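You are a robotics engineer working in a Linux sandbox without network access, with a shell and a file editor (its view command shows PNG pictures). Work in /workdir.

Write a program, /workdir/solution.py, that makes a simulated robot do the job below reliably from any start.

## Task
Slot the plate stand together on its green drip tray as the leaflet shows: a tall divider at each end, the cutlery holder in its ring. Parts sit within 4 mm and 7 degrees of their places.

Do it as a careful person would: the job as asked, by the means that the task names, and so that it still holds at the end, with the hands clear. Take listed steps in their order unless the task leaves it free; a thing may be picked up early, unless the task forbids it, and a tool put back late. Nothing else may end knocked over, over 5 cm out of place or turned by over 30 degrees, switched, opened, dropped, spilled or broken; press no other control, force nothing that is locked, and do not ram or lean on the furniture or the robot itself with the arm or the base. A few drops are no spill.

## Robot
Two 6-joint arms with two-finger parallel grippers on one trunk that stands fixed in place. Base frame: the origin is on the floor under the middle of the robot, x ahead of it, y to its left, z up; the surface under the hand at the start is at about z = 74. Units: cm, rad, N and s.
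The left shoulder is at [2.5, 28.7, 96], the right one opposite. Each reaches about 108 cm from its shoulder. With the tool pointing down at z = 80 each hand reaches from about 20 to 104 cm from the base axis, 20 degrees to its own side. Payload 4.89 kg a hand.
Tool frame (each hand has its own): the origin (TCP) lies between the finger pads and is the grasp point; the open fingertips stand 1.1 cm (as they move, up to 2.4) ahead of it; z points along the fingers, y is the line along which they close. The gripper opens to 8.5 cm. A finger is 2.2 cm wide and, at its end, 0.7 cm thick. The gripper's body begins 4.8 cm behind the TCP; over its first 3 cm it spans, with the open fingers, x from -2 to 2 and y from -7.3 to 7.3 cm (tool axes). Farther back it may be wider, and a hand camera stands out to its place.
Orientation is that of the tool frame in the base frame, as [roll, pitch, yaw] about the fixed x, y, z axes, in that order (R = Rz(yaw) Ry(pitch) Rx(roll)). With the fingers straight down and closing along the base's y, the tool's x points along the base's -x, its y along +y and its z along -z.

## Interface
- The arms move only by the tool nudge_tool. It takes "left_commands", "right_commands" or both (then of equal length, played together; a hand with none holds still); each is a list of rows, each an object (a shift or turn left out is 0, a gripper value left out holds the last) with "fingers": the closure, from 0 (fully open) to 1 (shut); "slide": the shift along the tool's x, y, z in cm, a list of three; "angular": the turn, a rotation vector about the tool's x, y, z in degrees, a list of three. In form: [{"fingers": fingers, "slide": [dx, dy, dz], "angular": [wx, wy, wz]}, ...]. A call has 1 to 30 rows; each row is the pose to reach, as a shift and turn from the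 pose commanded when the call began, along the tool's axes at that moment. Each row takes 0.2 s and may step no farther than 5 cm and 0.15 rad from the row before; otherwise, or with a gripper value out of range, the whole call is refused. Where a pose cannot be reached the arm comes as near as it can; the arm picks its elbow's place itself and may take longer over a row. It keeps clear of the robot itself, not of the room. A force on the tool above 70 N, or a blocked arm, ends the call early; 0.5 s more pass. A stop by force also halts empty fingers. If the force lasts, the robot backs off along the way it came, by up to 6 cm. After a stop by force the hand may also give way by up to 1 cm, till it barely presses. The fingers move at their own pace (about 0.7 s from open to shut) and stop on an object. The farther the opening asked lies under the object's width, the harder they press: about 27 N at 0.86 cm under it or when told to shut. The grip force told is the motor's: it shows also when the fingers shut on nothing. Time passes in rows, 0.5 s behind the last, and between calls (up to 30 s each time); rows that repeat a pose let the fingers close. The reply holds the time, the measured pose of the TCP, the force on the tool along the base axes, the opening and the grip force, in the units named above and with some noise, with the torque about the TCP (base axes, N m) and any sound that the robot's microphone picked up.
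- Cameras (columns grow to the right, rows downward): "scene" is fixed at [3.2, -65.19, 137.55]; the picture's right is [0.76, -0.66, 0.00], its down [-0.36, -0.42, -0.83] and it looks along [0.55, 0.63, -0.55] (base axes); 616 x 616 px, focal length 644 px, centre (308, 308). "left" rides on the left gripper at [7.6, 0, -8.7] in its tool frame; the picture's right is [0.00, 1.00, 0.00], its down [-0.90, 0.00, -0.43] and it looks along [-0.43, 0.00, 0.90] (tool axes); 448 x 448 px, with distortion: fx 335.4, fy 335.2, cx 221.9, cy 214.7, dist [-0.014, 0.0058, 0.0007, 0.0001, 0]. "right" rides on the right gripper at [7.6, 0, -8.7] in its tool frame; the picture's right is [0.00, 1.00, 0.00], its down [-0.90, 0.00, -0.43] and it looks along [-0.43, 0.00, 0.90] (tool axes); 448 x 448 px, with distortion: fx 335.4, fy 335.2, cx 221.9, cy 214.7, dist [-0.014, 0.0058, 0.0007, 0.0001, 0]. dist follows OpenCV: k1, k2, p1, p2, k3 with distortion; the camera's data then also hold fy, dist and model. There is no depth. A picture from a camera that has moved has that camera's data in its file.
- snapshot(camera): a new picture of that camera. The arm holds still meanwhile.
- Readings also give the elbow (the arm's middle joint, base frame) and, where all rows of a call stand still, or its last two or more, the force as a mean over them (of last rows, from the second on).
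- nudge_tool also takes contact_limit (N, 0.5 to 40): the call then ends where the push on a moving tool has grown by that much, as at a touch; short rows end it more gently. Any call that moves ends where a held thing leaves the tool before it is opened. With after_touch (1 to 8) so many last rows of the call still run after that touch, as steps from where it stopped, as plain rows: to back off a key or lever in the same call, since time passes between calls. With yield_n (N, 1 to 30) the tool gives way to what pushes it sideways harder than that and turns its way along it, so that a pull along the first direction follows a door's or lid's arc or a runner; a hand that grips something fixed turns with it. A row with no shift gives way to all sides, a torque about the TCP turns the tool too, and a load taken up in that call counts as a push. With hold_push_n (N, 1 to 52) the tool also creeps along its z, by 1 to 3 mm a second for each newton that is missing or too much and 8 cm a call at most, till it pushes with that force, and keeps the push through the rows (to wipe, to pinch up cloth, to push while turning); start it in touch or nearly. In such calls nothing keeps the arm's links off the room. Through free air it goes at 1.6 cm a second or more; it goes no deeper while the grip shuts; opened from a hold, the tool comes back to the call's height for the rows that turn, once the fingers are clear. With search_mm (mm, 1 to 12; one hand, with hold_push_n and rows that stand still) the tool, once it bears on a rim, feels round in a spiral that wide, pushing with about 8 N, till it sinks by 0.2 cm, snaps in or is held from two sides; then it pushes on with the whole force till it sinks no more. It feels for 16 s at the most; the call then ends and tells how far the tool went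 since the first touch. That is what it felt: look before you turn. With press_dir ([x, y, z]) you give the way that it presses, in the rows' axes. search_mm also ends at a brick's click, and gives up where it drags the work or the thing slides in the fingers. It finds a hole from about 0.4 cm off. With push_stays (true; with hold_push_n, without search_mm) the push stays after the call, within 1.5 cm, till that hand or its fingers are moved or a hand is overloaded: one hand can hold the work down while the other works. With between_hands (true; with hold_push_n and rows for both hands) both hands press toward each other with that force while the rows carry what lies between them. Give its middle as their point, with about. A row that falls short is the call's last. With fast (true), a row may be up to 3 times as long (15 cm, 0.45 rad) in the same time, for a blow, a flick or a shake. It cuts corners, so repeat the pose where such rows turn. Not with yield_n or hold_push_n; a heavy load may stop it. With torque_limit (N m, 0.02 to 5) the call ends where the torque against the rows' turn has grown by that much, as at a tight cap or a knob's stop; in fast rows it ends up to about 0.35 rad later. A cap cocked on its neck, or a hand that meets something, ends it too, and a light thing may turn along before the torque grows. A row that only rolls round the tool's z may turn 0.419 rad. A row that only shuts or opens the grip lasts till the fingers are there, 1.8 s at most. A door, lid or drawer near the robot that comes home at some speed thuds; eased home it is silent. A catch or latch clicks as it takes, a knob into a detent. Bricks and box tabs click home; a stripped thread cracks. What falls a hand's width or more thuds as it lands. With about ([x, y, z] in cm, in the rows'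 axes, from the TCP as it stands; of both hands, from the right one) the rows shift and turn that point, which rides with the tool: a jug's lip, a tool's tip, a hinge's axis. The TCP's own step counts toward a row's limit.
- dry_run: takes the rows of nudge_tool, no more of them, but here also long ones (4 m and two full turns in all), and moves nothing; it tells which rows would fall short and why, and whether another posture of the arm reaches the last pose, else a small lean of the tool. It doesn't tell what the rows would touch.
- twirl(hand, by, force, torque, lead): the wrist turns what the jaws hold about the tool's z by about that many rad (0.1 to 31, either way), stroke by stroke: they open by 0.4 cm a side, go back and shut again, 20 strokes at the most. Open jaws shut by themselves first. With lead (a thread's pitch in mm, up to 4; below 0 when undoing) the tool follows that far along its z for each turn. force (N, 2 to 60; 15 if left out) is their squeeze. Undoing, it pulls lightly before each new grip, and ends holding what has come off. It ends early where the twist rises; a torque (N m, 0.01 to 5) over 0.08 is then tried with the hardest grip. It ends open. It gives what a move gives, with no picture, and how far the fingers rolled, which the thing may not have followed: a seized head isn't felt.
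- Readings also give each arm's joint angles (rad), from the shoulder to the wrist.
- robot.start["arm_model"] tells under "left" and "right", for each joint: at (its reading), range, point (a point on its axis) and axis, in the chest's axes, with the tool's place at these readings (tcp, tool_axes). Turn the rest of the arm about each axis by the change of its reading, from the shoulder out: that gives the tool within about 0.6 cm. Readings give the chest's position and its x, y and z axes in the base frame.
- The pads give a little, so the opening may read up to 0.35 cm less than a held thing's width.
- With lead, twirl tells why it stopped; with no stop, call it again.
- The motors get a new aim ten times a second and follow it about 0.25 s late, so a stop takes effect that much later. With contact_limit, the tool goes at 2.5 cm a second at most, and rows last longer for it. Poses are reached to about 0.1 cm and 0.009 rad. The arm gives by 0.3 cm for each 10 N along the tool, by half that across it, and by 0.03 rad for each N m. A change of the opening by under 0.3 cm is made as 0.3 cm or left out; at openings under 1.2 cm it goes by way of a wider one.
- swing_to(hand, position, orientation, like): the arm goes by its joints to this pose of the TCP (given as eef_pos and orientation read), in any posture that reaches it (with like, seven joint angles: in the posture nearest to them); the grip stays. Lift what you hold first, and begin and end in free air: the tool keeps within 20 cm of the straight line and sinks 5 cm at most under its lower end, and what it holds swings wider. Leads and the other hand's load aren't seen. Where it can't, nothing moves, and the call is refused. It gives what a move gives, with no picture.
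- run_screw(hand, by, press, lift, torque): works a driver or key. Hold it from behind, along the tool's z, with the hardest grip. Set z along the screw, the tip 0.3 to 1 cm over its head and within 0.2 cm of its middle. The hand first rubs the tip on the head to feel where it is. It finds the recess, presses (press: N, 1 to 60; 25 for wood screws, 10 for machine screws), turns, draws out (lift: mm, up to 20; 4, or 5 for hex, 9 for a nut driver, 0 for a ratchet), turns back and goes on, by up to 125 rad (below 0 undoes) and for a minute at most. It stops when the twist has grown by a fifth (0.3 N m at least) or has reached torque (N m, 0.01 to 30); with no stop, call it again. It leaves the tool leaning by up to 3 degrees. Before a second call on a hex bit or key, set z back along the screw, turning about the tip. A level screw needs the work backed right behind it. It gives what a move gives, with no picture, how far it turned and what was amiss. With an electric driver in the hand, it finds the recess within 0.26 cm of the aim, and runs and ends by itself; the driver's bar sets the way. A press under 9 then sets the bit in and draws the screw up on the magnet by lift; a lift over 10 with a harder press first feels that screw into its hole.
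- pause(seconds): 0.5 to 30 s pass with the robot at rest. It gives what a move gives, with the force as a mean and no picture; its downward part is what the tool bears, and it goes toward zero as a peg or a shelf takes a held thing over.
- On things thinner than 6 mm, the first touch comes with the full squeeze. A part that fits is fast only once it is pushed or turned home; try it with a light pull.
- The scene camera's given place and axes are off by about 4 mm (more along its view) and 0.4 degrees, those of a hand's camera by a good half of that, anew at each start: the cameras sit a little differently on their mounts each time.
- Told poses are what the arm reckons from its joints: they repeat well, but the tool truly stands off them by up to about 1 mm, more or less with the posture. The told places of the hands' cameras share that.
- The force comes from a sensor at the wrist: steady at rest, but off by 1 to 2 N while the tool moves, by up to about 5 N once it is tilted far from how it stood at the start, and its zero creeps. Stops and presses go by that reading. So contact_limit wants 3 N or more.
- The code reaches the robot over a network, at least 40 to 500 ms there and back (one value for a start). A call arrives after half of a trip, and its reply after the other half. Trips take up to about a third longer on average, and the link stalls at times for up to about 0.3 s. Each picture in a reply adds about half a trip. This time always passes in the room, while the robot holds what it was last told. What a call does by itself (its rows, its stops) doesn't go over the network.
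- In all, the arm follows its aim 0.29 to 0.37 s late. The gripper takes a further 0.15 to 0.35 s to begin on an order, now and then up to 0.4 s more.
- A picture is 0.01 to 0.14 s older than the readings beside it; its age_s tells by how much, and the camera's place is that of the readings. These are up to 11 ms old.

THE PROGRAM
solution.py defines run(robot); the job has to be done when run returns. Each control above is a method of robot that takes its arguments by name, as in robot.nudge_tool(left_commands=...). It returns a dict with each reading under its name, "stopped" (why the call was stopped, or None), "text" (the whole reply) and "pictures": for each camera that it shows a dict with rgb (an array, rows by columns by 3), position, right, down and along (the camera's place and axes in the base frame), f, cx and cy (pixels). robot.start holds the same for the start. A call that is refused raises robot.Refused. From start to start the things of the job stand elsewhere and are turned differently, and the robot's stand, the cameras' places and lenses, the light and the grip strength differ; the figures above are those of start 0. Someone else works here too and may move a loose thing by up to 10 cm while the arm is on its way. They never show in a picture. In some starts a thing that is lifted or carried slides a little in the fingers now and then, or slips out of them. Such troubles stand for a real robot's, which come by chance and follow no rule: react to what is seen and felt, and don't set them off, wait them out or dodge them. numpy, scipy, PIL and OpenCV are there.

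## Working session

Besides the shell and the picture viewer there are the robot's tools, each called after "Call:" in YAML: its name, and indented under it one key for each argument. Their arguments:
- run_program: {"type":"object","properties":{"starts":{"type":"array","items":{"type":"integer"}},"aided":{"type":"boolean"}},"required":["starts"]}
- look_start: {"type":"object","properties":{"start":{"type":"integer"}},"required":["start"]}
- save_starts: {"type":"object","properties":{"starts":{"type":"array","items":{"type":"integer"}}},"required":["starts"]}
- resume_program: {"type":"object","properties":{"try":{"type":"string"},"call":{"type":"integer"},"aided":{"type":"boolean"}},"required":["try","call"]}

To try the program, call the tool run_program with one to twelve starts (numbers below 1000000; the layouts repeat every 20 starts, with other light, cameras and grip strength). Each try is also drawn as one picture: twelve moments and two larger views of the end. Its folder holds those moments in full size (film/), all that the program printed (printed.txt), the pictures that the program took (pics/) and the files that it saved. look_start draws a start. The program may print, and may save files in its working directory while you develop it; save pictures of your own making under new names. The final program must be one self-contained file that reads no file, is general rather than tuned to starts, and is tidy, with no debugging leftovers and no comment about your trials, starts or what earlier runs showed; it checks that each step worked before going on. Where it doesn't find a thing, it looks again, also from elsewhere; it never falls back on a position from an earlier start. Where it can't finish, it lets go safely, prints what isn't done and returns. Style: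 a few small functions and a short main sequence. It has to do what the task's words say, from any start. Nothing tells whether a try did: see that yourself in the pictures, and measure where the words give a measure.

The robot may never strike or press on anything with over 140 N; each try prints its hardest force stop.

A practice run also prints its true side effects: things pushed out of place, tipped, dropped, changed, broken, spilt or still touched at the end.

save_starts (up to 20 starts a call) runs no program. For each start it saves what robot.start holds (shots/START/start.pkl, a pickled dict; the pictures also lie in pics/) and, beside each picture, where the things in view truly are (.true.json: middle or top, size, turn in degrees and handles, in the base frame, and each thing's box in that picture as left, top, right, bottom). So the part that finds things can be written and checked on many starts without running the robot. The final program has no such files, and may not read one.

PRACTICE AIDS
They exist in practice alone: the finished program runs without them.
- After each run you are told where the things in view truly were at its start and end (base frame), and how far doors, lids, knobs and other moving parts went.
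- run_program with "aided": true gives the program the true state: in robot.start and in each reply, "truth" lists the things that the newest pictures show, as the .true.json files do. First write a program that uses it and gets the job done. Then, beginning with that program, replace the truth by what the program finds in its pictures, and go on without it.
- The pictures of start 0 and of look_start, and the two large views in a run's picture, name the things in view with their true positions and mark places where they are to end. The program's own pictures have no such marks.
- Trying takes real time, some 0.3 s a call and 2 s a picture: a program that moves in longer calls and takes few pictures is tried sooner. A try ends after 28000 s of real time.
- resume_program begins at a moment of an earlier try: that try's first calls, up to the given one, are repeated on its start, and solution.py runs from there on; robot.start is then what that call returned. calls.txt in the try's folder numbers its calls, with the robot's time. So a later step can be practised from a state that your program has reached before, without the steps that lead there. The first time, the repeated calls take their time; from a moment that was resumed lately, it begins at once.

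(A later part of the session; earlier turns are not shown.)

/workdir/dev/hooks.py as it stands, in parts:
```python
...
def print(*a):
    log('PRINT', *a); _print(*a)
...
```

```bash
cd /workdir; cat src/f_job.py
```

```text
# ---------------------------------------------------------------- the job

# Where a camera looks from when it searches: heading, slant and distance.
OUTLOOKS = [(-60, 35, 40), (-10, 48, 42), (0, 12, 46), (40, 48, 40), (100, 32, 38), (60, 20, 27),
            (15, 32, 30), (-30, 52, 36), (70, 52, 36), (-30, 25, 38)]
SAG = 2.4  # extra room under a carried part, in case it slides down in the fingers
ATTEMPTS = 10


class Job:
    """The two arms, the parts, and what is done with them."""

    def __init__(self, robot):
        self.arms = self.left, self.right = Arm(robot, 'left'), Arm(robot, 'right')
        self.left.other, self.right.other = self.right, self.left
        self.parts = [Part(shape, place) for shape, place in RACKS] + [Part(HOLDER, HERE, doubtful=True)]

    def known(self, without=None):
        return [(part.shape, part.pose) for part in self.parts if part is not without and not part.doubtful]

    def scenery(self, without=None):
        return self.known(without) + LANDMARKS + FIXTURES

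    def obstacles(self, without=None):
        return self.scenery(without) + [LEAFLET_SPACE]

    def filled(self, seat):
        return any(part.pose is seat for part in self.parts)

    # Getting about

    def travel(self, arm, goal, gap=None, descend=True):
        """Takes a hand and its load to the goal, or over it, clear of everything known."""
        body = np.vstack([hand_points(opening)[0][::3] for opening in (arm.gap, gap or arm.gap)])
        if arm.load:
            rims = apply(arm.load.pose, arm.load.shape.rims)
            body = np.vstack([body, apply(inv(arm.pose), np.vstack([rims, rims - [0, 0, SAG]]))])
        unknown = [(BOARD, pose([0, 0, 15]))] if any(part.doubtful for part in self.parts) else []
        carried = [(part.shape, part.pose) for part in self.parts if part.arm is arm.other]
        up, over = route(arm, goal, body, self.obstacles(arm.load) + unknown, arm.other.solids() + carried)
        for stop, opening in ((up, None), (over, gap), (goal if descend else over, gap)):
            if not arm.is_at(stop, 0.1) or opening and abs(arm.gap - opening) > 0.3:
                arm.go(stop, gap=opening, step=2.5 if arm.load else 4)

    def park(self, *arms):
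        """Takes empty hands out of the way, each to its own side."""
        for arm in arms:
            aside = pose([48, arm.site[1, 3] + 48 * arm.sign, 106], [0, 180, 0])
            if not arm.load:
                self.travel(arm, inv(arm.site) @ aside, WIDE_OPEN)

    def visit(self, arm, tools, count):
        """Pictures from the first few of the tool poses that a free hand can get to."""
        views, solids = [], self.obstacles() + arm.other.solids()
        for tool in tools:
            if len(views) < count and arm.strain(tool) < np.inf and has_room(arm, tool, WIDE_OPEN, solids, 3):
                with suppress(OutOfReach):
                    self.travel(arm, tool, WIDE_OPEN)
                    views.append(arm.look())
        return views

    def look_round(self, arm, target):
        """Pictures of a spot from several sides."""
        self.park(arm.other)
        return self.visit(arm, [arm.vantage(target, *outlook) for outlook in OUTLOOKS], 6)

    def look_closely(self, part, place, arm, watcher, headings, count):
        """Pictures of a part from the hand that is at it, and from where the watcher sees most of it."""
        rims, closing = apply(place, part.shape.rims), arm.pose[:3, 1]
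        solids = self.scenery(part) + watcher.other.solids()
        def shown(tool):
            eye = (tool @ CAMERA)[:3, 3]
            return in_sight(rims, eye, solids, 0).mean() * (0.3 + abs(unit(eye - rims.mean(0)) @ closing))
        tools = [watcher.vantage(rims.mean(0), heading, slant, 34) for heading in headings for slant in (35, 55)]
        own = [arm.look()]
        more = self.visit(watcher, sorted(tools, key=shown, reverse=True), count)
        seated = [(other.shape, other.pose) for other in self.parts if other.seated]
        for hand, views in ([(arm, own + more)] if watcher is arm else [(arm, own), (watcher, more)]):
            calibrate(hand, views, seated + LANDMARKS, self.scenery(), NUDGED, REACHES[1:])
        return own + more

    # Finding things

    def find_tray(self):
        """The tray's rough pose in the base frame, looked for from one place after another."""
        for arm, side, ahead in [(self.right, y, x) for x in (52, 66) for y in (-8, -25, 8)] + [(self.left, 25, 58)]:
            for hand in self.arms:
                hand.site = pose([0, 0, BOARD_HEIGHT])
                hand.move(raised(hand.pose, max(30 - hand.pose[2, 3], 0)), gap=WIDE_OPEN)
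            arm.other.move(pose([48, 50 * arm.other.sign, 32], [0, 180, 0]))
            arm.move(pose([ahead, side, 42], [0, 180, 0]))
            site = green_tray(arm.look())
            if site is not None:
                return site
        raise Trouble('the green tray was not found')

    def survey(self):
        """Finds the tray, sets both cameras right on it, and looks for the loose parts around it."""
        self.right.site, all_views = self.find_tray(), []
        for arm in (self.right, self.left):
            self.left.site = self.right.site
            views = self.look_round(arm, arm.site[:3, :3].T @ [-5, 16 * arm.sign, 2])
            if len(views) < 3 or not calibrate(arm, views, self.known() + LANDMARKS, FIXTURES, SET_UP, REACHES):
                raise Trouble(f'the {arm.side} camera could not make out the tray')
            for part in self.parts:
                if part.doubtful:
                    part.seen_at(detect(part.shape, [], views, self.scenery()))
            all_views += views
        for part in self.parts:
            if not part.doubtful and not part.seated:
                part.seen_at(best_of([refine(part.shape, part.pose, all_views, self.scenery(part), SLID)]))

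    def search(self, part):
        """Looks for a part from all sides: where it was last known, then all over the board."""
        last = part.middle * [1, 1, 0]
        guesses = [place for shape, place in RACKS + SEATS if shape is part.shape and norm(place[:2, 3] - last[:2]) < 2]
        spots = sorted(([x, y, 0] for x in (-34, -12, 12, 34) for y in (-14, 6)), key=lambda spot: norm(spot - last))
        for spot in np.array([last, *spots]) + [0, 0, 4]:
            arm = min(self.arms, key=lambda arm: norm(apply(arm.site, spot[None]) - arm.shoulder))
            views = self.look_round(arm, spot)
            if support(views, [view.edges(LANDMARKS, self.scenery()) for view in views])[0] < 0.3:
                self.survey()
            else:
                part.seen_at(detect(part.shape, guesses, views, self.scenery()))
            if not part.doubtful:
                return
        raise Trouble(f'a {NAMES[part.shape]} was not found')

    def check_grasp(self, part):
        """Measures with both cameras how the part really lies in the fingers; takes more views if one is unclear."""
        arm = part.arm
        for count, share in ((1, 0.55), (3, 0.42)):
            views = self.look_closely(part, part.pose, arm, arm.other, (25, 45, 65, 85), count)
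            place = best_of(in_fingers(part.shape, part.pose, arm.pose, views, self.scenery(part)), share)
            if place is not None:
                part.pose, part.grasp = place, part.grasp._replace(pose=inv(place) @ arm.pose)
                break
        self.park(arm.other)

    # Handling parts

    def take(self, part, arm, grasp):
        """Grips a part where it lies, after a last look at it, or takes it from the other hand."""
        giver = part.arm
        self.travel(arm, backed(part.pose @ grasp.pose, HOVER), grasp.opening)
        if not giver:
            seen = best_of([refine(part.shape, part.pose, [arm.look()], self.scenery(part), SLID)])
            part.doubtful = seen is None or mismatch(part.shape, part.pose, seen) > 0.8
            if part.doubtful:
                raise Trouble(f'the {NAMES[part.shape]} is not where it was')
            part.pose = seen
        tool = part.pose @ grasp.pose
        arm.settle(backed(tool, HOVER))
        reached = arm.move(tool, step=0.5, contact_limit=6)
        if reached:
            arm.settle(tool)
        if not (reached and arm.grip(0) and abs(arm.gap - grasp.width) < 0.4):
            part.doubtful = not giver
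            arm.withdraw(grasp)
            raise Trouble(f'the {NAMES[part.shape]} could not be gripped')
        passed, arm.load, part.arm, part.grasp = part.grasp, part, arm, grasp
        if giver:
            giver.load = None
            giver.withdraw(passed)
            self.park(giver)

    def lift(self, part):
        """Draws a gripped part out of what it rests in, along the freest line."""
        arm, solids, normal = part.arm, self.scenery(part), part.pose[:3, 2]
        body = np.vstack([apply(part.pose, part.shape.rims), apply(arm.pose, hand_points(arm.gap)[0])])
        def freedom(way):
            return clearance(body + way * np.arange(1, 6)[:, None, None], solids, 0.3).min() + 0.3 * way[2]
        way = max(unit(np.array([[0, 0, 1], [0, 0, 1.01] - normal * normal[2], -arm.pose[:3, 2]])), key=freedom)
        arm.go(pose(4 * way) @ arm.pose, step=0.5, contact_limit=15)

    def press(self, part, near, way, force):
        """Presses on a part with the shut fingertips, near a point, and draws it along the way."""
        try:
            arm, tool = touch_from_above(part, self.arms, near, way, self.obstacles(part))
            self.park(arm.other)
            self.travel(arm, raised(tool, 2.5), SHUT)
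        finally:
            part.doubtful = True
        arm.move(raised(tool, -0.6), step=0.35, contact_limit=4)
        arm.move(pose(way) @ arm.pose, step=0.3, hold_push_n=force)
        arm.go(raised(arm.pose, HOVER))

    def approach(self, part, seat):
        """The best grasp that suits the seat, or else one from which the other hand can take the part over."""
        solids, places = self.obstacles(part), seat_places(part.shape, seat, spare=0.45)
        return cheapest(plan(arm, part, part.pose, places, solids) for arm in self.arms) \
            or cheapest(plan(arm, part, part.pose, meeting_places(arm, part.shape), solids) for arm in self.arms)

    def pick_up(self, shape, seat):
        """Lifts a part for a seat. One that lies about comes first, but may wait if it is in nobody's way."""
        self.park(*self.arms)
        loose = [part for part in self.parts if part.shape is shape and not part.seated]
        loose.sort(key=lambda part: part.racked)
        seats = [solid for solid in SEATS if solid[0] is shape]
        for part in loose:
            best = self.approach(part, seat)
            if best:
                part.misses.append(part.pose @ best.grasp.pose)
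                self.take(part, best.arm, best.grasp)
                self.lift(part)
                part.misses.clear()
                return part
            if clearance(apply(part.pose, shape.skin), seats).min() < 1:
                break
        way = way_into_the_open(loose[0], self.obstacles(loose[0]))
        loose[0].misses.append(pose(loose[0].middle + way))
        self.press(loose[0], loose[0].middle, way, 6)
        raise Trouble(f'the {NAMES[shape]} had to be drawn into the open')

    def hand_over(self, part, seat):
        """Passes a part to the other hand, in a grasp that suits its seat."""
        giver, solids, places = part.arm, self.obstacles(part), seat_places(part.shape, seat, spare=0.45)
        def taking(tool):
            return plan(giver.other, part, tool @ inv(part.grasp.pose), places, solids, giver.solids(tool))
        self.park(giver.other)
        for _, tool in tool_poses(giver, part.shape, part.grasp, meeting_places(giver, part.shape))[:12]:
            if has_room(giver, tool, part.grasp.opening, solids, 2) and taking(tool).grasp:
                self.travel(giver, tool)
                self.check_grasp(part)
                best = taking(giver.pose)
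                if best.grasp:
                    part.misses.append(part.pose @ best.grasp.pose)
                    return self.take(part, best.arm, best.grasp)
        raise Trouble(f'the {NAMES[part.shape]} could not be passed to the other hand')

    def destination(self, part, seat):
        """The best tool pose from which the hand, holding the part as it does, can leave it in the seat."""
        options = tool_poses(part.arm, part.shape, part.grasp, seat_places(part.shape, seat))
        return first_free(part.arm, options, part.grasp, self.obstacles(part))[1]

    def insert(self, part, seat):
        """Lowers a held part into its seat, lets go once it has entered, and looks where it came to rest."""
        arm, mouth = part.arm, seat[2, 3] + SEAT_DEPTH[part.shape]
        for measured in (False, True):
            tool = self.destination(part, seat)
            if tool is None:
                raise Trouble(f'the {NAMES[part.shape]} has turned in the fingers')
            over = raised(tool, mouth + 1.6 - (tool @ inv(part.grasp.pose))[2, 3])
            self.travel(arm, over, descend=measured)
            if not measured:
                self.check_grasp(part)
        arm.settle(over)
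        arm.move(tool, step=0.35, contact_limit=5)
        if part.pose[2, 3] > mouth - 0.5:
            arm.feel_down()
        if part.pose[2, 3] > mouth - 0.5:
            arm.go(over, step=1)
            raise Trouble(f'the {NAMES[part.shape]} did not enter its seat')
        arm.withdraw(arm.unload().grasp)
        views = self.look_closely(part, seat, arm, arm, (-70, -35, 0, 35, 70), 2)
        others = self.scenery(part)
        part.seen_at(best_of(refine(part.shape, guess, views, others, ANYHOW) for guess in (seat, part.pose)))
        if not (part.seated or part.doubtful) and part.shape is not HOLDER and part.pose[2, 3] < mouth - 0.5:
            highest = max(apply(part.pose, part.shape.marks), key=lambda corner: corner[2])
            self.press(part, (part.middle + highest) / 2, np.zeros(3), 15)

    def attempt(self, shape, seat):
        """One try at filling a seat."""
        part = self.left.load or self.right.load or self.pick_up(shape, seat)
        if self.destination(part, seat) is None:
            self.hand_over(part, seat)
        self.insert(part, seat)

    def install(self, shape, seat):
        """Fills one seat, trying again after slips and misses."""
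        for _ in range(ATTEMPTS):
            try:
                for part in self.parts:
                    if part.doubtful:
                        self.search(part)
                if self.filled(seat):
                    return
                self.attempt(shape, seat)
            except Trouble as trouble:
                print(f'{trouble}; trying again')
        if not self.filled(seat):
            raise Trouble(f'a {NAMES[shape]} could not be seated')

    def finish(self):
        """Sets down anything that is still held, takes the hands away and tells what is left undone."""
        for arm in self.arms:
            with suppress(Trouble, arm.robot.Refused):
                if arm.load:
                    arm.move(raised(arm.pose, -arm.pose[2, 3]), step=0.5, contact_limit=5)
                    arm.withdraw(arm.unload().grasp)
                self.park(arm)
        missing = [NAMES[shape] for shape, seat in SEATS if not self.filled(seat)]
        print('Not in place: ' + ', '.join(missing) if missing else 'The plate stand is complete.')


def run(robot):
    job = Job(robot)
    try:
        job.survey()
        for shape, seat in SEATS:
            job.install(shape, seat)
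    except (Trouble, robot.Refused) as trouble:
        print(f'Giving up: {trouble}')
    finally:
        job.finish()
```

```bash
cd /workdir; cat src/c_vision.py
```

```text
# ---------------------------------------------------------------- seeing

GRAIN = 3.0  # the least noise that a picture is taken to have
FAINT = 3.0  # the contrast, in grains, of an edge that is half believed
CLEAR = 4.0  # and of one that is believed without a model behind it
REACHES = (9, 9, 7, 7, 5, 5), (5, 5, 4, 3, 3), (2, 2, 1.5, 1, 1)  # how many pixels off each step of a fit looks

# How far a part's guessed pose may be off, in shift and turn.
ANYHOW = [1, 1, 1, 10, 10, 10]
SLID = [1, 1, 0.02, 0.1, 0.1, 3]
IN_HAND = [0.5, 0.03, 1, 0.3, 10, 0.3]
TIPPED = [0.5, 0.1, 1, 10, 10, 1]

# The same for the tray, followed by a camera's seat on its hand.
SET_UP = [1, 1, 0.1, 0.01, 0.01, 2, 0.2, 0.2, 0.5, 0.1, 0.1, 0.1]
NUDGED = [0.2, 0.2, 1e-4, 1e-4, 1e-4, 0.03] + [1e-4] * 6

Sighting = namedtuple('Sighting', 'evidence share pose')


def edge_tensor(image):
    """Each pixel's structure tensor (xx, xy, yy), without soft shadows and in units of the picture's grain."""
    grey = image.mean(2, keepdims=True)
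    def tensor(blur):
        smooth = cv2.GaussianBlur(2 * image - grey, (0, 0), blur)
        dx, dy = cv2.Scharr(smooth, -1, 1, 0), cv2.Scharr(smooth, -1, 0, 1)
        return np.dstack([(dx * dx).sum(2), (dx * dy).sum(2), (dy * dy).sum(2)])
    fine, soft = tensor(0.9), tensor(2.5)
    sharpness = 1 - np.sqrt((soft[..., 0] + soft[..., 2]) / (fine[..., 0] + fine[..., 2] + 1e-3))
    fine *= (sharpness.clip(min=0) ** 2 / (cv2.GaussianBlur(grey, (0, 0), 4) + 25))[..., None]
    return fine / max(np.median(fine[..., 0] + fine[..., 2]), GRAIN)


class View:
    """One picture: its edge strengths and the pose of the camera that took it."""

    def __init__(self, picture, arm, hands):
        self.picture, self.hands = picture, hands
        self.told = np.vstack([np.transpose([picture[key] for key in ('right', 'down', 'along', 'position')]), HERE[3]])
        self.tensor = edge_tensor(picture['rgb'].astype(np.float32))
        self.pose = inv(arm.site) @ self.told @ arm.mount

    def rays(self, pixels):
        """The directions, in the camera's frame, that show at the pixels."""
        lens = [[self.picture['f'], 0, self.picture['cx']], [0, self.picture['fy'], self.picture['cy']], [0, 0, 1]]
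        flat = cv2.undistortPoints(pixels[:, None].astype(float), np.array(lens), np.array(self.picture['dist']))
        return np.c_[flat[:, 0], np.ones(len(pixels))]

    def pixels(self, points):
        """Pixels of points that are given in the camera's frame."""
        k1, k2, p1, p2, k3 = self.picture['dist']
        x, y = np.moveaxis((points[..., :2] / points[..., 2:].clip(min=0.5)).clip(-2, 2), -1, 0)
        r = x * x + y * y
        gain = 1 + r * (k1 + r * (k2 + r * k3))
        x, y = x * gain + 2 * p1 * x * y + p2 * (r + 2 * x * x), y * gain + 2 * p2 * x * y + p1 * (r + 2 * y * y)
        return np.stack([self.picture['cx'] + self.picture['f'] * x, self.picture['cy'] + self.picture['fy'] * y], -1)

    def strength(self, pixels, normals):
        """How strong an edge with the given normals is at the pixels (points by offsets)."""
        xx, xy, yy = np.moveaxis(cv2.remap(self.tensor, pixels.astype(np.float32), None, cv2.INTER_CUBIC), -1, 0)
        a, b = normals[:, :1], normals[:, 1:]
        across = a * a * xx + 2 * a * b * xy + b * b * yy
        return np.sqrt(np.maximum(across - 2 * (xx + yy - across), 0))

    def visible(self, points, solids):
        """Which points lie within the picture, hidden neither by the solids nor by the hands."""
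        camera = self.pose
        pixels = self.pixels(apply(inv(camera), points))
        seen = ((pixels > 4) & (pixels < np.array(self.tensor.shape[1::-1]) - 5)).all(1)
        for margin, group in ((-0.04, solids), (0.15, self.hands)):
            seen[seen] = in_sight(points[seen], camera[:3, 3], group, margin)
        return seen

    def edges(self, solids, others):
        """The visible edge points of the solids, and their directions."""
        found = []
        for shape, place in solids:
            points, tangents = shape.edges((inv(place) @ self.pose)[:3, 3])
            found.append(np.c_[apply(place, points), tangents @ place[:3, :3].T])
        found = np.vstack(found)
        found = found[self.visible(found[:, :3], [*solids, *others])]
        return found[:, :3], found[:, 3:]

    def match(self, into_camera, points, tangents, reach):
        """For each edge point: its pixel, its normal, the way to the best edge near it, and a weight."""
        local = apply(into_camera, points)
        pixels = self.pixels(local)
        along = self.pixels(local + 0.01 * tangents @ into_camera[:3, :3].T) - pixels
        normals = unit(along) @ [[0, 1], [-1, 0]]
        offsets = np.arange(-2.5 * reach - 0.5, 2.5 * reach + 0.6, 0.5)
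        profile = self.strength(pixels[:, None] + offsets[:, None] * normals[:, None], normals)
        left, middle, right = profile[:, :-2], profile[:, 1:-1], profile[:, 2:]
        worth = (middle > left) * (middle >= right) * middle ** 2 / (middle ** 2 + FAINT ** 2)
        best = np.arange(len(points)), (worth * np.exp(-0.5 * (offsets[1:-1] / reach) ** 2)).argmax(1)
        way = offsets[1:-1][best[1]] + 0.25 * (right - left)[best] / np.maximum((2 * middle - left - right)[best], 1e-6)
        size = np.minimum(norm(along, axis=1) * local[:, 2] / self.picture['f'] * 100, 1)
        return pixels, normals, way.clip(-3 * reach, 3 * reach), worth[best], size


def fit(views, edges, into_camera, spread, reaches):
    """The parameters of into_camera(view, parameters) that lay each view's edges on those of its picture."""
    values, steps = np.zeros(len(spread)), np.eye(len(spread)) * 1e-3
    for reach in reaches:
        normal = np.diag(1 / np.square(spread))
        pull = -normal @ values
        for view, (points, tangents) in zip(views, edges):
            if len(points):
                pixels, normals, way, worth, size = view.match(into_camera(view, values), points, tangents, reach)
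                moved = [view.pixels(apply(into_camera(view, values + step), points)) for step in steps]
                slopes = ((np.array(moved) - pixels) * normals).sum(2) * 1e3
                weights = worth * size / (reach ** 2 + way ** 2)
                normal = normal + slopes * weights @ slopes.T
                pull = pull + slopes @ (weights * way)
        values = values + np.linalg.solve(normal, pull)
    return values


def support(views, edges):
    """The share of the edges that the pictures bear out, and how many edge points were in sight."""
    total = count = 0
    for view, (points, tangents) in zip(views, edges):
        if len(points):
            _, _, way, worth, size = view.match(inv(view.pose), points, tangents, 1)
            total, count = total + (size * worth * np.exp(-0.5 * way ** 2)).sum(), count + size.sum()
    return total / max(count, 1), count


def refine(shape, guess, views, others, spread, frame=None):
    """Fits a part to the views, starting from a guess that may be off by the spread, along the frame's axes."""
    frame = pose(apply(guess, shape.middle[None])[0]) if frame is None else frame
    for reaches in REACHES[1:]:
        edges = [view.edges([(shape, guess)], others) for view in views]
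        def motion(values):
            return frame @ pose(values[:3], values[3:]) @ inv(frame)
        guess = motion(fit(views, edges, lambda view, values: inv(view.pose) @ motion(values), spread, reaches)) @ guess
    share, count = support(views, [view.edges([(shape, guess)], others) for view in views])
    return Sighting(count * (share - 0.3), share, guess)


def best_of(sightings, share=0.5):
    """The pose that the pictures bear out best, or None if they bear out less than the share of its edges."""
    best = max(sightings, key=lambda sighting: sighting.evidence, default=None)
    return best.pose if best and best.share > share and best.evidence > 8 else None


def in_fingers(shape, expected, tool, views, others):
    """Sightings of a held part that may have slid or turned between the pads or, less likely, tipped off them."""
    for slide, turn in product(range(5), (0, *both(14))):
        guess = tool @ pose([0, 0, slide], [0, turn, 0]) @ inv(tool) @ expected
        for spread, trust in ((IN_HAND, 1), (TIPPED, 0.7)):
            sighting = refine(shape, guess, views, others, spread, tool)
            yield sighting._replace(evidence=trust * sighting.evidence)


def calibrate(arm, views, solids, others, spread, rounds):
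    """Fits the tray's place and the camera's seat on the hand to an arm's views, if they bear the solids out."""
    site, mount = arm.site, arm.mount
    def corrected(values):
        return site @ pose(values[:3], values[3:6]), mount @ pose(values[6:9], values[9:])
    def into_camera(view, values):
        new_site, new_mount = corrected(values)
        return inv(view.told @ new_mount) @ new_site
    for reaches in rounds:
        edges = [view.edges(solids, others) for view in views]
        site, mount = corrected(fit(views, edges, into_camera, spread, reaches))
        for view in views:
            view.pose = inv(site) @ view.told @ mount
    share, count = support(views, edges)
    agreed = share > 0.5 and count > 80
    if agreed:
        arm.site, arm.mount = site, mount
    for view in views:
        view.pose = inv(arm.site) @ view.told @ arm.mount
    return agreed


def green_patches(image):
    """The pixels of each large green patch; then again, with the gaps bridged that parts standing on it make."""
    red, green, blue = np.moveaxis(cv2.GaussianBlur(image.astype(float), (0, 0), 1.5), -1, 0)
    mask = (green > 1.35 * red + 4) & (green > 1.08 * blue + 3)
    for bridge in (1, 35):
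        labels = mask * ndimage.label(ndimage.maximum_filter(mask, bridge))[0]
        for label in 1 + np.flatnonzero(np.bincount(labels.ravel())[1:] > 2000):
            yield np.argwhere(labels == label)[:, ::-1]


def green_tray(view):
    """The tray's pose in the base frame, from its colour; None if the view doesn't show all of it."""
    def ring_shows(site):
        return view.match(inv(view.told) @ site, *RING.edges(None), 4)[3].mean()
    for patch in green_patches(view.picture['rgb']):
        rays = view.rays(patch) @ view.told[:3, :3].T
        spots = view.told[:3, 3] + rays * ((BOARD_HEIGHT + 1.4 - view.told[2, 3]) / rays[:, 2:])
        middle, size, heading = cv2.minAreaRect(spots[:, :2].astype(np.float32))
        if abs(max(size) - 35) < 3 and abs(min(size) - 17.5) < 2:
            site = pose([*middle, BOARD_HEIGHT], [0, 0, heading + 90 * (size[0] < size[1])])
            return max(site, site @ pose(turn=[0, 0, 180]), key=ring_shows)
    return None


def stray_edges(view, solids):
    """The edges in a view that no known solid explains: their pixels, and the planes in which they lie."""
    xx, xy, yy = np.moveaxis(view.tensor, -1, 0)
    angle, contrast = np.arctan2(2 * xy, xx - yy) / 2, np.hypot(2 * xy, xx - yy) ** 0.5
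    pixels = np.argwhere(contrast > CLEAR)[:, ::-1]
    normals = np.c_[np.cos(angle[contrast > CLEAR]), np.sin(angle[contrast > CLEAR])]
    around = (pixels[:, None] + normals[:, None] * [[-1], [0], [1]]).astype(np.float32)
    crest = np.vstack([cv2.remap(contrast, chunk, None, cv2.INTER_LINEAR) for chunk in np.array_split(around, 8)])
    known = np.zeros(contrast.shape, np.uint8)
    points, tangents = view.edges(solids[:-2], solids[-2:])
    dashes = view.pixels(apply(inv(view.pose), points[:, None] + tangents[:, None] * [[-0.35], [0.35]]))
    cv2.polylines(known, np.round(dashes).astype(np.int32), False, 1, 2)
    keep = (crest.argmax(1) == 1) & (known[pixels[:, 1], pixels[:, 0]] == 0)
    pixels, normals = pixels[keep], normals[keep]
    rays, beside = (view.rays(p) @ view.pose[:3, :3].T for p in (pixels, pixels + normals @ [[0, 1], [-1, 0]]))
    free = view.visible(view.pose[:3, 3] + 25 * rays, [])
    return pixels[free], rays[free], unit(np.cross(rays, beside))[free]


def edge_cloud(views, solids):
    """Points and directions in space on which the stray edges of several views agree."""
    strays = [stray_edges(view, solids) for view in views]
    maps = []
    for view, (pixels, _, planes) in zip(views, strays):
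        index = np.full(view.tensor.shape[1::-1], -1)
        index[tuple(pixels.T)] = np.arange(len(pixels))
        distance, nearest = ndimage.distance_transform_edt(index < 0, return_indices=True)
        maps.append(planes[index[tuple(nearest)]] * np.exp(-(distance / 1.8) ** 2)[..., None])
    cloud = []
    for view, (_, rays, _) in zip(views, strays):
        eye, rays = view.pose[:3, 3], rays[rays[:, 2] < -0.3][::2, None]
        points = eye + rays * (np.arange(-1.2, 17, 0.12)[:, None] - eye[2]) / rays[..., 2:]
        planes = np.stack([lookup(planes_at, np.round(other.pixels(apply(inv(other.pose), points))))
                           for other, planes_at in zip(views, maps)], 2)
        votes = np.square(planes).sum((2, 3))
        likely = votes > 2.4
        spread, axes = np.linalg.eigh(planes[likely].swapaxes(1, 2) @ planes[likely])
        score, directions = np.zeros(votes.shape), np.zeros(points.shape)
        score[likely], directions[likely] = votes[likely] - 60 * spread[:, 0], axes[..., 0]
        best = np.arange(len(score)), score.argmax(1)
        cloud.append(np.c_[points[best], directions[best]][score[best] > 2.4])
    cloud = np.vstack(cloud)
    cloud = cloud[(clearance(cloud[:, :3], [*solids, LEAFLET_SPACE]) > 0.3) & (np.abs(cloud[:, :2]) < [60, 35]).all(1)]
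    return cloud[:, :3], cloud[:, 3:]


def frames(origins, along, normals):
    """Poses with the given origins, x axes and z axes."""
    matrices = np.tile(HERE, (len(origins), 1, 1))
    matrices[:, :3] = np.stack([along, np.cross(normals, along), normals, origins], -1)
    return matrices


def poses_through_pairs(shape, points, directions):
    """Poses in which the part's outline runs through a random pair of the edge points."""
    first, second = np.random.default_rng(0).integers(len(points), size=(2, 30000))
    span = points[second] - points[first]
    normal = np.cross(directions[first], span)
    in_plane = np.abs((unit(normal) * directions[second]).sum(1)) < 0.15
    good = np.flatnonzero(in_plane & (norm(normal, axis=1) > 2.5) & (norm(span, axis=1) < 14))[:1500]
    pairs = frames(points[first], directions[first], unit(normal))[good]
    up = np.tile([0, 0, 1], (len(shape.rims), 1))
    anchors = np.vstack([frames(shape.rims, sign * shape.tangents, up) for sign in both(1)])
    anchors = anchors[::len(up) // 3] if shape is HOLDER else anchors
    partners = apply(anchors[None], apply(inv(pairs), points[second[good], None])[:, None])[:, :, 0]
    if shape is HOLDER:
        pair, anchor = np.nonzero(np.abs(norm(partners[..., :2], axis=-1) - shape.radius) < 0.3)
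    else:
        pair, anchor = np.nonzero(np.abs(shape.distance(partners * [1, 1, 0]) + 0.1) < 0.15)
    return pairs[pair] @ inv(anchors)[anchor]


def proposals(shape, points, directions, count=12):
    """A few distinct poses that lay much of the part's outline on the edge points."""
    if len(points) < 20:
        return []
    corner, cell = np.array([-62, -37, -3]), 0.25
    near = np.zeros((496, 296, 88), np.float32)
    near[tuple(((points - corner) / cell).astype(int).T)] = 1
    near = ndimage.gaussian_filter(ndimage.maximum_filter(near, 2), 1).clip(max=0.3)
    poses = poses_through_pairs(shape, points, directions)
    batches = np.array_split(poses, 20)
    worth = [lookup(near, (apply(batch, shape.rims[::2]) - corner) / cell).sum(1) for batch in batches]
    chosen = []
    for place in poses[np.argsort(-np.concatenate(worth))[:2000]]:
        if len(chosen) < count and all(mismatch(shape, place, other) > 2 for other in chosen):
            chosen.append(place)
    return chosen


@lru_cache(None)
def symmetries(shape):
    """The turns that leave a part as it is."""
    turns = [[0, 0, angle] for angle in range(0, 360, 15)] if shape is HOLDER else [[0, 0, 0], [0, 180, 0]]
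    return np.array([pose(turn=turn) for turn in turns])


def mismatch(shape, first, second):
    """How far a part's corners lie apart in two poses; a difference in height counts double."""
    ways = apply(first @ symmetries(shape), shape.marks) - apply(second, shape.marks)
    return norm(ways * [1, 1, 2], axis=-1).max(1).min()


def mouth_up(place, views, others):
    """The holder's pose with its open end where the views show the holes of its inner wall."""
    def roughness(height):
        disc = apply(place, np.c_[np.vstack([circle(0, 0, r) for r in (0.6, 1.2, 1.8)]), np.full(108, height)])
        values = []
        for view in views:
            shown = disc[view.visible(disc, [*others, (HOLDER, place)])]
            values += list(lookup(view.tensor, view.pixels(apply(inv(view.pose), shown))[:, ::-1]) @ [1, 0, 1])
        return np.mean(np.greater(values, FAINT ** 2)) if len(values) > 50 else 0.25
    return place if roughness(9.6) > roughness(-0.1) else place @ pose([0, 0, 9.5], [180, 0, 0])


def detect(shape, guesses, views, others):
    """The pose in which a part rests among the other solids, from the guesses and the views' stray edges."""
    sightings = [refine(shape, guess, views, others, ANYHOW)
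                 for guess in [*guesses, *proposals(shape, *edge_cloud(views, others))]]
    resting = [s for s in sightings if -0.35 < clearance(apply(s.pose, shape.skin), others).min() < 0.4]
    place = best_of(s for s in resting if s.share > 0.58 and s.evidence > 60)
    return mouth_up(place, views, others) if shape is HOLDER and place is not None else place
```

```bash
cd /workdir; cat dev/drops.py; echo ------; cat dev/hooks.py; echo ------; cat dev/ed.py; ls runs | tail -20; grep -n "trying again\|DROP\|Giving\|complete" runs/024_start26/printed.txt | head -30
```

```text
# ======== development: deliberate drops ========
import random as _rnd
DROP = dict(prob={RAIL: 0.35, TALL: 0.4, LOW: 0.35, HOLDER: 0.8})
_send = Arm.send
def _dropping_send(self, rows, **guard):
    rng = _state.setdefault('rng', _rnd.Random(int(abs(self.robot.start['right_eef_pos'][0] * 1000 + self.robot.start['pictures']['scene']['rgb'].sum()))))
    part = self.load
    if part and 'search_mm' not in guard and len(rows) > 1:
        if not hasattr(part, '_drop'):
            part._drop = rng.random() < DROP['prob'][part.shape]
            part._after = rng.uniform(4.5, {RAIL: 20, TALL: 28, LOW: 30, HOLDER: 24}[part.shape])
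            log('   drop plan', part._drop, round(part._after, 1))
        length = norm(rows[-1]['slide'])
        if part._drop and length > part._after:
            part._drop = False
            k = int(len(rows) * part._after / length)
            rep = self.robot.nudge_tool(**{self.side + '_commands': (rows[:k] + [rows[min(k + i, len(rows) - 1)] | dict(fingers=1 - min(self.gap + 1.0, 8.5) / WIDE_OPEN) for i in range(3)])[:30]})
            self.read(rep); self.aim = self.told
            log('DROP', NAMES[part.shape], _fmt(part.pose))
            self.robot.pause(seconds=0.7)
            return _send(self, [dict(fingers=1)])
        part._after -= length
    return _send(self, rows, **guard)
Arm.send = _dropping_send
_install = Job.install
def _going_on(self, shape, seat):
    try:
        _install(self, shape, seat)
    except Trouble as t:
        print('FAILED', t)
        raise
Job.install = _going_on
------


# ======== development hooks ========
import pickle as _pk, time as _tm, traceback as _tb
np.set_printoptions(precision=2, suppress=True, linewidth=200)
_log = open('log.txt', 'w')
_n = [0]
_state = {}
_print = print
def log(*a):
    _print(f'[{_n[0]} {_state.get("t", 0):.0f}s]', *a, file=_log, flush=True)
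def print(*a):
    log('PRINT', *a); _print(*a)
def _fmt(T):
    return 'None' if T is None else f'{T[:3, 3]} {turn_of(T).round(0)}'
_SN = {RAIL: 'slotted rail', TALL: 'tall divider', LOW: 'low divider', HOLDER: 'cutlery holder'}
def _truth(shape, place):
    if place is None or not _state.get('truth'): return ''
    site = _state['job'].right.site
    c = apply(site @ place, shape.middle[None])[0]
    ts = [t for t in _state['truth'] if t['name'] == _SN[shape]]
    if not ts: return ''
    t = min(ts, key=lambda t: norm(t['centre'] - c))
    return f'ERR {c - t["centre"]} yaw {t["yaw"]} tilt {t["tilt"]}'
class _Robot:
    def __init__(s, r): s.r, s.start, s.Refused = r, r.start, r.Refused
    def __getattr__(s, name):
        def call(**kw):
            rep = getattr(s.r, name)(**kw); _n[0] += 1
            if 'truth' in rep: _state['truth'] = rep['truth']
            _state['t'] = rep.get('t', _state.get('t', 0))
            if name == 'dry_run':
                for k, v in rep.items():
                    if 'short' in k: log('   dry', k[:5], v[:110])
            else:
                odd = {k: str(v)[:150] for k, v in rep.items() if not k.startswith(('left_', 'right_', 'chest', 'left joints', 'right joints', 'stopped in')) and k not in ('text', 't', 'truth', 'pictures') and v}
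                if 'changed by as much' in odd.get('stopped', ''): odd['stopped'] = 'touch'
                if 'left the tool' in odd.get('stopped', ''): odd['stopped'] = 'left tool'
                if odd or 'search_mm' in kw: log('   FEEL' if 'search_mm' in kw else '   note', odd)
            return rep
        return call
def _wrap(cls, name, after=None, before=None):
    f = getattr(cls, name) if cls else globals()[name]
    def g(*a, **k):
        if before: before(*a, **k)
        t = _tm.process_time(); r = f(*a, **k)
        if after: after(r, _tm.process_time() - t, *a, **k)
        return r
    if cls: setattr(cls, name, g)
    else: globals()[name] = g
_shapes = {s: k for k, s in dict(RAIL=RAIL, TALL=TALL, LOW=LOW, HOLDER=HOLDER).items()}
def _dump_view(v):
    return dict(picture=v.picture, pose=v.pose, site=v._site, mount=v._arm.mount, side=v._arm.side, hands=v._hands, truth=v._truth, n=v._n)
def _after_look(v, dt, arm):
    v._arm, v._site = arm, arm.site
    v._hands, v._truth, v._n = [(a.pose, a.gap) for a in (arm, arm.other)], _state.get('truth'), _n[0]
_wrap(Arm, 'look', _after_look)
def _save(tag, shape, guesses, views, others, result):
    _pk.dump(dict(model=_state['job'].right.robot.start['arm_model'], shape=_shapes[shape], guesses=guesses, views=[_dump_view(v) for v in views], others=[(_shapes[s], p) for s, p in others if s in _shapes], result=result), open(f'{tag}_{_n[0]:04d}.pkl', 'wb'))
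def _after_detect(r, dt, shape, guesses, views, others):
    log('detect', NAMES[shape], len(views), 'views', _fmt(r), _truth(shape, r), f'{dt:.1f}s'); _save('detect', shape, guesses, views, others, r)
_wrap(None, 'detect', _after_detect)
def _after_refine(r, dt, shape, guess, views, others, spread, frame=None):
    _state.setdefault('refines', []).append((r, shape, guess, views, others))
_wrap(None, 'refine', _after_refine)
def _after_best(r, dt, sightings, *a):
    rs = _state.pop('refines', [])
    if rs:
        s, shape, guess, views, others = max(rs, key=lambda x: (x[0].pose is r, x[0].evidence))
        log('   best', NAMES[shape], f'n={len(rs)} views={len(views)} ev={s.evidence:.0f} share={s.share:.2f}', 'moved', (s.pose - rs[0][2])[:3, 3], f'{apart(rs[0][2], s.pose)[1]:.1f}deg', _truth(shape, s.pose), '' if r is not None else 'REJECTED')
        if len(views) < 4 and (r is None or s.share < 0.62 or SAVE_ALL): _save('fit', shape, [x[2] for x in rs], views, others, s.pose)
_wrap(None, 'best_of', _after_best)
def _after_calibrate(r, dt, arm, views, solids, others, spread, rounds):
    if len(views) > 3 or not r: log('calibrate' if len(views) > 3 else '      align', arm.side, len(views), r, arm.site[:3, 3], turn_of(arm.site), *([arm.mount[:3, 3], turn_of(arm.mount)] if len(views) > 3 else []))
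    if len(views) > 3 and SAVE_ALL: _save('calib', RAIL, [], views, solids, (arm.site, arm.mount))
_wrap(None, 'calibrate', _after_calibrate)
def _plan_text(r, start):
    g = r.grasp
    return None if not g else f"{r.arm.side} w {float(g.width):.1f} tip {apply(g.pose, np.array([[0, 0, fingertip(g.width)]]))[0]} z {(start @ g.pose)[:3, 2]} posture {np.degrees(r.arm.solve(start @ g.pose)[0][0]).round(0)} cost {r.cost:.2f}"
_wrap(None, 'plan', lambda r, dt, arm, part, start, *a: (dt > 2.5 or part.arm) and log('   plan', NAMES[part.shape], _plan_text(r, start), f'{dt:.1f}s'))
_wrap(Job, 'take', before=lambda job, part, arm, grasp: log('take', NAMES[part.shape], _plan_text(Plan(grasp.cost, arm, grasp), part.pose)))
def _after_move(r, dt, arm, goal, **k):
    if not arm.stopped and not arm.is_at(goal, 0.4): log('   short', arm.side, np.round(apart(goal, arm.pose), 2), 'posture', np.degrees(arm.solve(goal)[0][0]).round(0), 'span', np.abs(arm.solve(goal)[1]))
_wrap(Arm, 'move', _after_move)
_wrap(Job, 'install', before=lambda job, shape, seat: log('=====', NAMES[shape], seat[:3, 3]))
_wrap(Arm, 'withdraw', before=lambda arm, grasp: log('   withdraw', arm.side, 'part at', (arm.pose @ inv(grasp.pose))[:3, 3], 'gap', arm.gap))
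_wrap(Arm, 'unload', before=lambda arm: abs(arm.gap - arm.load.grasp.width) > 0.45 and log('SLIP at', _fmt(arm.load.pose), 'since lift', round(_state['t'] - _state.get('lifted', 0), 1)))
_wrap(Job, 'lift', before=lambda job, part: _state.update(lifted=_state['t']))
_wrap(Job, 'press', before=lambda job, part, near, way, force: log('PRESS', NAMES[part.shape], near, way, force))
_wrap(Job, '__init__', before=lambda job, robot: _state.update(job=job))
SAVE_ALL = False
_run = run
def run(robot):
    try:
        _run(_Robot(robot))
    except Exception:
        log(_tb.format_exc()); raise
    log('cpu', _tm.process_time())
------
def sub(path, old, new):
    path = '/workdir/' + path
    s = open(path).read(); assert s.count(old) == 1, (path, old, s.count(old)); open(path, 'w').write(s.replace(old, new))
def between(path, a, b, new):
    path = '/workdir/' + path
    s = open(path).read(); i = s.index(a); j = s.index(b, i); open(path, 'w').write(s[:i] + new + s[j:])
A, B, V, D, P, J = ('src/' + n + '.py' for n in ('a_geometry', 'b_kit', 'c_vision', 'd_arm', 'e_plan', 'f_job'))
023_start65
023_start66
023_start67
023_start68
023_start69
023_start70
023_start71
023_start72
023_start73
024_start20
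024_start21
024_start23
024_start24
024_start25
024_start26
024_start33
024_start34
024_start36
024_start37
025_start34
1:the rail slipped out of the left hand; trying again
2:the tall divider slipped out of the right hand; trying again
3:the low divider slipped out of the left hand; trying again
4:the low divider could not be gripped; trying again
5:the low divider could not be gripped; trying again
6:the low divider could not be gripped; trying again
7:the cutlery holder slipped out of the right hand; trying again
8:The plate stand is complete.
```

```bash
cd /workdir; ls runs/024_start26 | head -30; grep -n -A60 "DROP low" runs/024_start26/log.txt | cut -c1-230 | head -75
```

```text
calls.txt
detect_0018.pkl
detect_0059.pkl
detect_0200.pkl
detect_0366.pkl
detect_0388.pkl
detect_0411.pkl
detect_0434.pkl
detect_0518.pkl
film
film.png
fit_0075.pkl
fit_0090.pkl
fit_0154.pkl
fit_0534.pkl
log.txt
pics
printed.txt
solution.py
112:[351 848s] DROP low divider [-26.36  -1.6   17.61] [69. 70. 69.]
113-[353 852s] SLIP at [-26.36  -1.59  17.61] [69. 70. 69.] since lift 10.6
114-[353 852s] PRINT the low divider slipped out of the left hand; trying again
115-[366 879s]    best low divider n=13 views=6 ev=417 share=0.79 moved [-1.92  0.24  2.23] 38.6deg ERR [ 0.25 -0.38 -0.22] yaw -91.0 tilt 39 
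116-[366 879s] detect low divider 6 views [-28.92  -1.76   2.23] [95. 97. 45.] ERR [ 0.25 -0.38 -0.22] yaw -91.0 tilt 39 3.9s
117-[368 888s] take low divider left w 0.8 tip [-0.   3.4 -0. ] z [-0.62 -0.02 -0.78] posture [-16.  14.  36.  21.] cost 0.15
118-[371 895s]    best low divider n=1 views=1 ev=34 share=0.81 moved [ 0.11 -0.03 -0.  ] 0.3deg ERR [ 0.23 -0.49 -0.22] yaw -91.0 tilt 39 
119-[373 898s]    note {'stopped': 'touch'}
120-[373 898s]    withdraw left part at [-24.12  -1.6    8.16] gap 1.7
121-[375 902s] PRINT the low divider could not be gripped; trying again
122-[388 929s]    best low divider n=13 views=6 ev=427 share=0.80 moved [-1.92  0.25  2.25] 39.4deg ERR [ 0.23 -0.32 -0.23] yaw -90.0 tilt 40 
123-[388 929s] detect low divider 6 views [-28.92  -1.75   2.25] [96. 98. 45.] ERR [ 0.23 -0.32 -0.23] yaw -90.0 tilt 40 3.4s
124-[389 936s] take low divider left w 0.8 tip [-0.   3.9 -0. ] z [-0.58  0.41 -0.71] posture [-19. -16.  43.   4.] cost 0.48
125-[392 944s]    best low divider n=1 views=1 ev=32 share=0.80 moved [ 0.07 -0.2   0.  ] 0.1deg ERR [ 0.03 -0.39 -0.23] yaw -90.0 tilt 40 
126-[394 948s]    note {'stopped': 'touch'}
127-[394 948s]    withdraw left part at [-24.98  -4.68   7.05] gap 1.7
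128-[396 951s] PRINT the low divider could not be gripped; trying again
129-[411 981s]    best low divider n=13 views=6 ev=427 share=0.80 moved [-1.92  0.25  2.25] 39.8deg ERR [ 0.22 -0.34 -0.14] yaw -90.0 tilt 40 
130-[411 981s] detect low divider 6 views [-28.92  -1.75   2.25] [97. 98. 45.] ERR [ 0.22 -0.34 -0.14] yaw -90.0 tilt 40 3.8s
131-[413 990s] take low divider left w 0.8 tip [-3.   3.4 -0. ] z [-0.63  0.13 -0.76] posture [-19.   6.  40.  18.] cost 1.50
132-[416 998s]    best low divider n=1 views=1 ev=35 share=0.81 moved [ 0.12 -0.02  0.  ] 0.1deg ERR [ 0.2  -0.47 -0.14] yaw -90.0 tilt 40 
133-[418 1002s]    note {'stopped': 'touch'}
134-[418 1002s]    withdraw left part at [-24.13  -2.75   7.96] gap 1.7
135-[420 1005s] PRINT the low divider could not be gripped; trying again
136-[434 1034s]    best low divider n=13 views=6 ev=427 share=0.78 moved [-1.93  0.25  2.3 ] 179.8deg ERR [ 0.2  -0.32 -0.17] yaw -90.0 tilt 42 
137-[434 1034s] detect low divider 6 views [-28.93  -1.75   2.3 ] [ 38. -38. -84.] ERR [ 0.2  -0.32 -0.17] yaw -90.0 tilt 42 3.7s
138-[435 1041s] take low divider left w 0.8 tip [3.  3.4 0. ] z [-0.61  0.41 -0.68] posture [-21. -14.  45.   6.] cost 1.73
139-[438 1050s]    best low divider n=1 views=1 ev=31 share=0.79 moved [ 0.06 -0.43 -0.  ] 0.1deg ERR [-0.22 -0.38 -0.17] yaw -90.0 tilt 42 
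140-[449 1074s]    best low divider n=30 views=2 ev=69 share=0.71 moved [-0.08  0.31 -0.27] 0.5deg ERR [ 0.12 -0.28 -0.38] yaw -90.0 tilt 0 
141-[453 1086s]    note {'stopped': 'touch'}
142-[454 1092s]    FEEL {'stopped': 'stopped in row 1 (left hand): it sank and bears again, or is held from two sides; the commanded pose is now the measured one', 'the left tool went since the first touch': '[-0.05, -0.01, -1.15]
143-[454 1092s]    withdraw left part at [-8.14 -0.07  1.59] gap 0.8
144-[462 1106s]    best low divider n=2 views=3 ev=167 share=0.90 moved [-0.01  0.01  0.08] 0.2deg ERR [ 0.21 -0.31 -0.12] yaw -90.0 tilt 0 
145-[462 1106s] ===== low divider [-11.1   0.    1.2]
146-[464 1112s] take low divider left w 0.8 tip [ 0.   5.4 -0. ] z [-0. -0. -1.] posture [ 12.  -0.  -0. -12.] cost 1.55
147-[466 1116s]    best low divider n=1 views=1 ev=54 share=0.91 moved [-0.23 -0.13  0.  ] 0.3deg ERR [ 0.23 -0.32 -0.25] yaw -90.0 tilt 0 
148-[469 1125s]    drop plan False 23.5
149-[476 1140s]    best low divider n=30 views=2 ev=70 share=0.71 moved [-0.04 -0.08 -0.  ] 0.7deg ERR [ 0.15 -0.36 -0.37] yaw -90.0 tilt 0 
150-[481 1154s]    note {'stopped': 'touch'}
151-[482 1173s]    FEEL {'the left tool went since the first touch': '[0.03, 0.44, -0.2]'}
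152-[482 1173s]    withdraw left part at [-11.6   -0.14   2.86] gap 0.8
153-[490 1187s]    best low divider n=2 views=3 ev=160 share=0.87 moved [ 0.07 -0.04 -0.06] 0.5deg ERR [ 0.29 -0.83 -0.27] yaw -90.0 tilt 0 
154-[490 1187s] ===== cutlery holder [13.3  0.   0.4]
155-[494 1199s] take cutlery holder right w 5.8 tip [ 0.   -0.    4.55] z [ 0. -0. -1.] posture [ 1.  0. -0.  6.] cost 0.40
156-[496 1202s]    best cutlery holder n=1 views=1 ev=38 share=0.69 moved [-0.29 -0.46  0.02] 1.4deg ERR [-0.02 -0.31 -0.38] yaw 38.0 tilt 0 
157-[499 1211s]    drop plan True 10.9
158-[502 1217s] DROP cutlery holder [ 23.55 -10.4    6.57] [  -0.   -0. -166.]
159-[504 1221s] SLIP at [ 23.55 -10.39   6.56] [  -0.    0. -166.] since lift 10.3
160-[504 1221s] PRINT the cutlery holder slipped out of the right hand; trying again
161-[518 1250s]    best cutlery holder n=12 views=6 ev=251 share=0.72 moved [-0.31  0.24 -0.39] 4.1deg ERR [ 0.19 -0.43 -0.4 ] yaw 48.0 tilt 0 
162-[518 1250s] detect cutlery holder 6 views [ 28.01 -14.43  -0.22] [  0.   1. -84.] ERR [ 0.19 -0.43 -0.4 ] yaw 48.0 tilt 0 4.0s
163-[520 1259s] take cutlery holder right w 5.8 tip [-0.   -0.    4.55] z [-0.    0.01 -1.  ] posture [ 4. -1.  0.  2.] cost 0.40
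164-[523 1263s]    best cutlery holder n=1 views=1 ev=44 share=0.74 moved [-0.1  -0.12  0.01] 0.6deg ERR [ 0.07 -0.33 -0.39] yaw 48.0 tilt 0 
165-[534 1287s]    best cutlery holder n=30 views=2 ev=18 share=0.44 moved [0.48 0.14 0.46] 1.6deg ERR [-0.18 -0.17  0.12] yaw 103.0 tilt 1 REJECTED
166-[540 1296s]    best cutlery holder n=30 views=4 ev=66 share=0.57 moved [0.09 0.07 0.17] 0.9deg ERR [-0.03 -0.27 -0.16] yaw 103.0 tilt 1 
167-[546 1312s]    note {'stopped': 'touch'}
168-[547 1331s]    FEEL {'the right tool went since the first touch': '[-0.37, 0.34, 0.24]'}
169-[547 1331s]    withdraw right part at [12.99 -0.32  0.79] gap 5.8
170-[549 1335s]    short right [0.47 0.71] posture [20.  0. -2. 60.] span [53.39]
171-[555 1346s]    best cutlery holder n=2 views=3 ev=123 share=0.71 moved [ 0.14 -0.13 -0.12] 4.8deg ERR [ 0.16 -0.38 -0.31] yaw 124.0 tilt 0 
172-[558 1356s] PRINT The plate stand is complete.
```

```bash
cd /workdir; sed -n '366,376p;392,396p;437,443p' runs/024_start26/calls.txt | cut -c1-400; ls runs/024_start26/pics | sed -n '60,110p' | tr '\n' ' '
```

```text
366 879.1 s snapshot
367 886.3 s nudge_tool
368 887.7 s nudge_tool
369 893.4 s nudge_tool
370 895.0 s nudge_tool
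371 895.4 s snapshot
372 897.0 s nudge_tool
373 898.5 s nudge_tool
374 899.6 s nudge_tool
375 902.0 s nudge_tool
376 903.5 s nudge_tool
392 944.1 s snapshot
393 945.7 s nudge_tool
394 947.5 s nudge_tool
395 948.6 s nudge_tool
396 951.0 s nudge_tool
437 1050.0 s nudge_tool
438 1050.4 s snapshot
439 1052.0 s nudge_tool
440 1056.4 s nudge_tool
441 1058.0 s nudge_tool
442 1061.0 s nudge_tool
443 1063.3 s nudge_tool
120_left.png 122_left.json 122_left.png 124_left.json 124_left.png 136_right.json 136_right.png 141_right.json 141_right.png 143_right.json 143_right.png 149_left.json 149_left.png 156_left.json 156_left.png 159_right.json 159_right.png 169_left.json 169_left.png 173_left.json 173_left.png 176_left.json 176_left.png 180_right.json 180_right.png 188_right.json 188_right.png 190_left.json 190_left.png 191_right.json 191_right.png 193_left.json 193_left.png 195_left.json 195_left.png 198_left.json 198_left.png 205_right.json 205_right.png 209_right.json 209_right.png 212_right.json 212_right.png 216_right.json 216_right.png 227_right.json 227_right.png 231_right.json 231_right.png 234_right.json 234_right.png 
```

```bash
cd /workdir; cat > solution.py <<'E'
def run(robot):
    def show(tag, r):
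        print(tag, r['t'], r['left_eef_pos'], r['left_orientation'], 'F', r['left_wrist_force'], 'M', r['left_moment'], r.get('stopped'), r['left_joint angles'])
    show('start', robot.start)
    show('pause', robot.pause(seconds=1))
    robot.snapshot(camera='scene'); robot.snapshot(camera='left')
    rows = [dict(slide=[0, 0, 0.5 * i]) for i in range(1, 11)]
    r = robot.nudge_tool(left_commands=rows, contact_limit=6)
    show('move', r); print(r['text'][:900])
    show('pause', robot.pause(seconds=1))
    robot.snapshot(camera='scene')
    r = robot.nudge_tool(left_commands=rows[:6], contact_limit=6)
    show('move2', r)
    show('pause', robot.pause(seconds=1))
E
```

```text
(no output)
```

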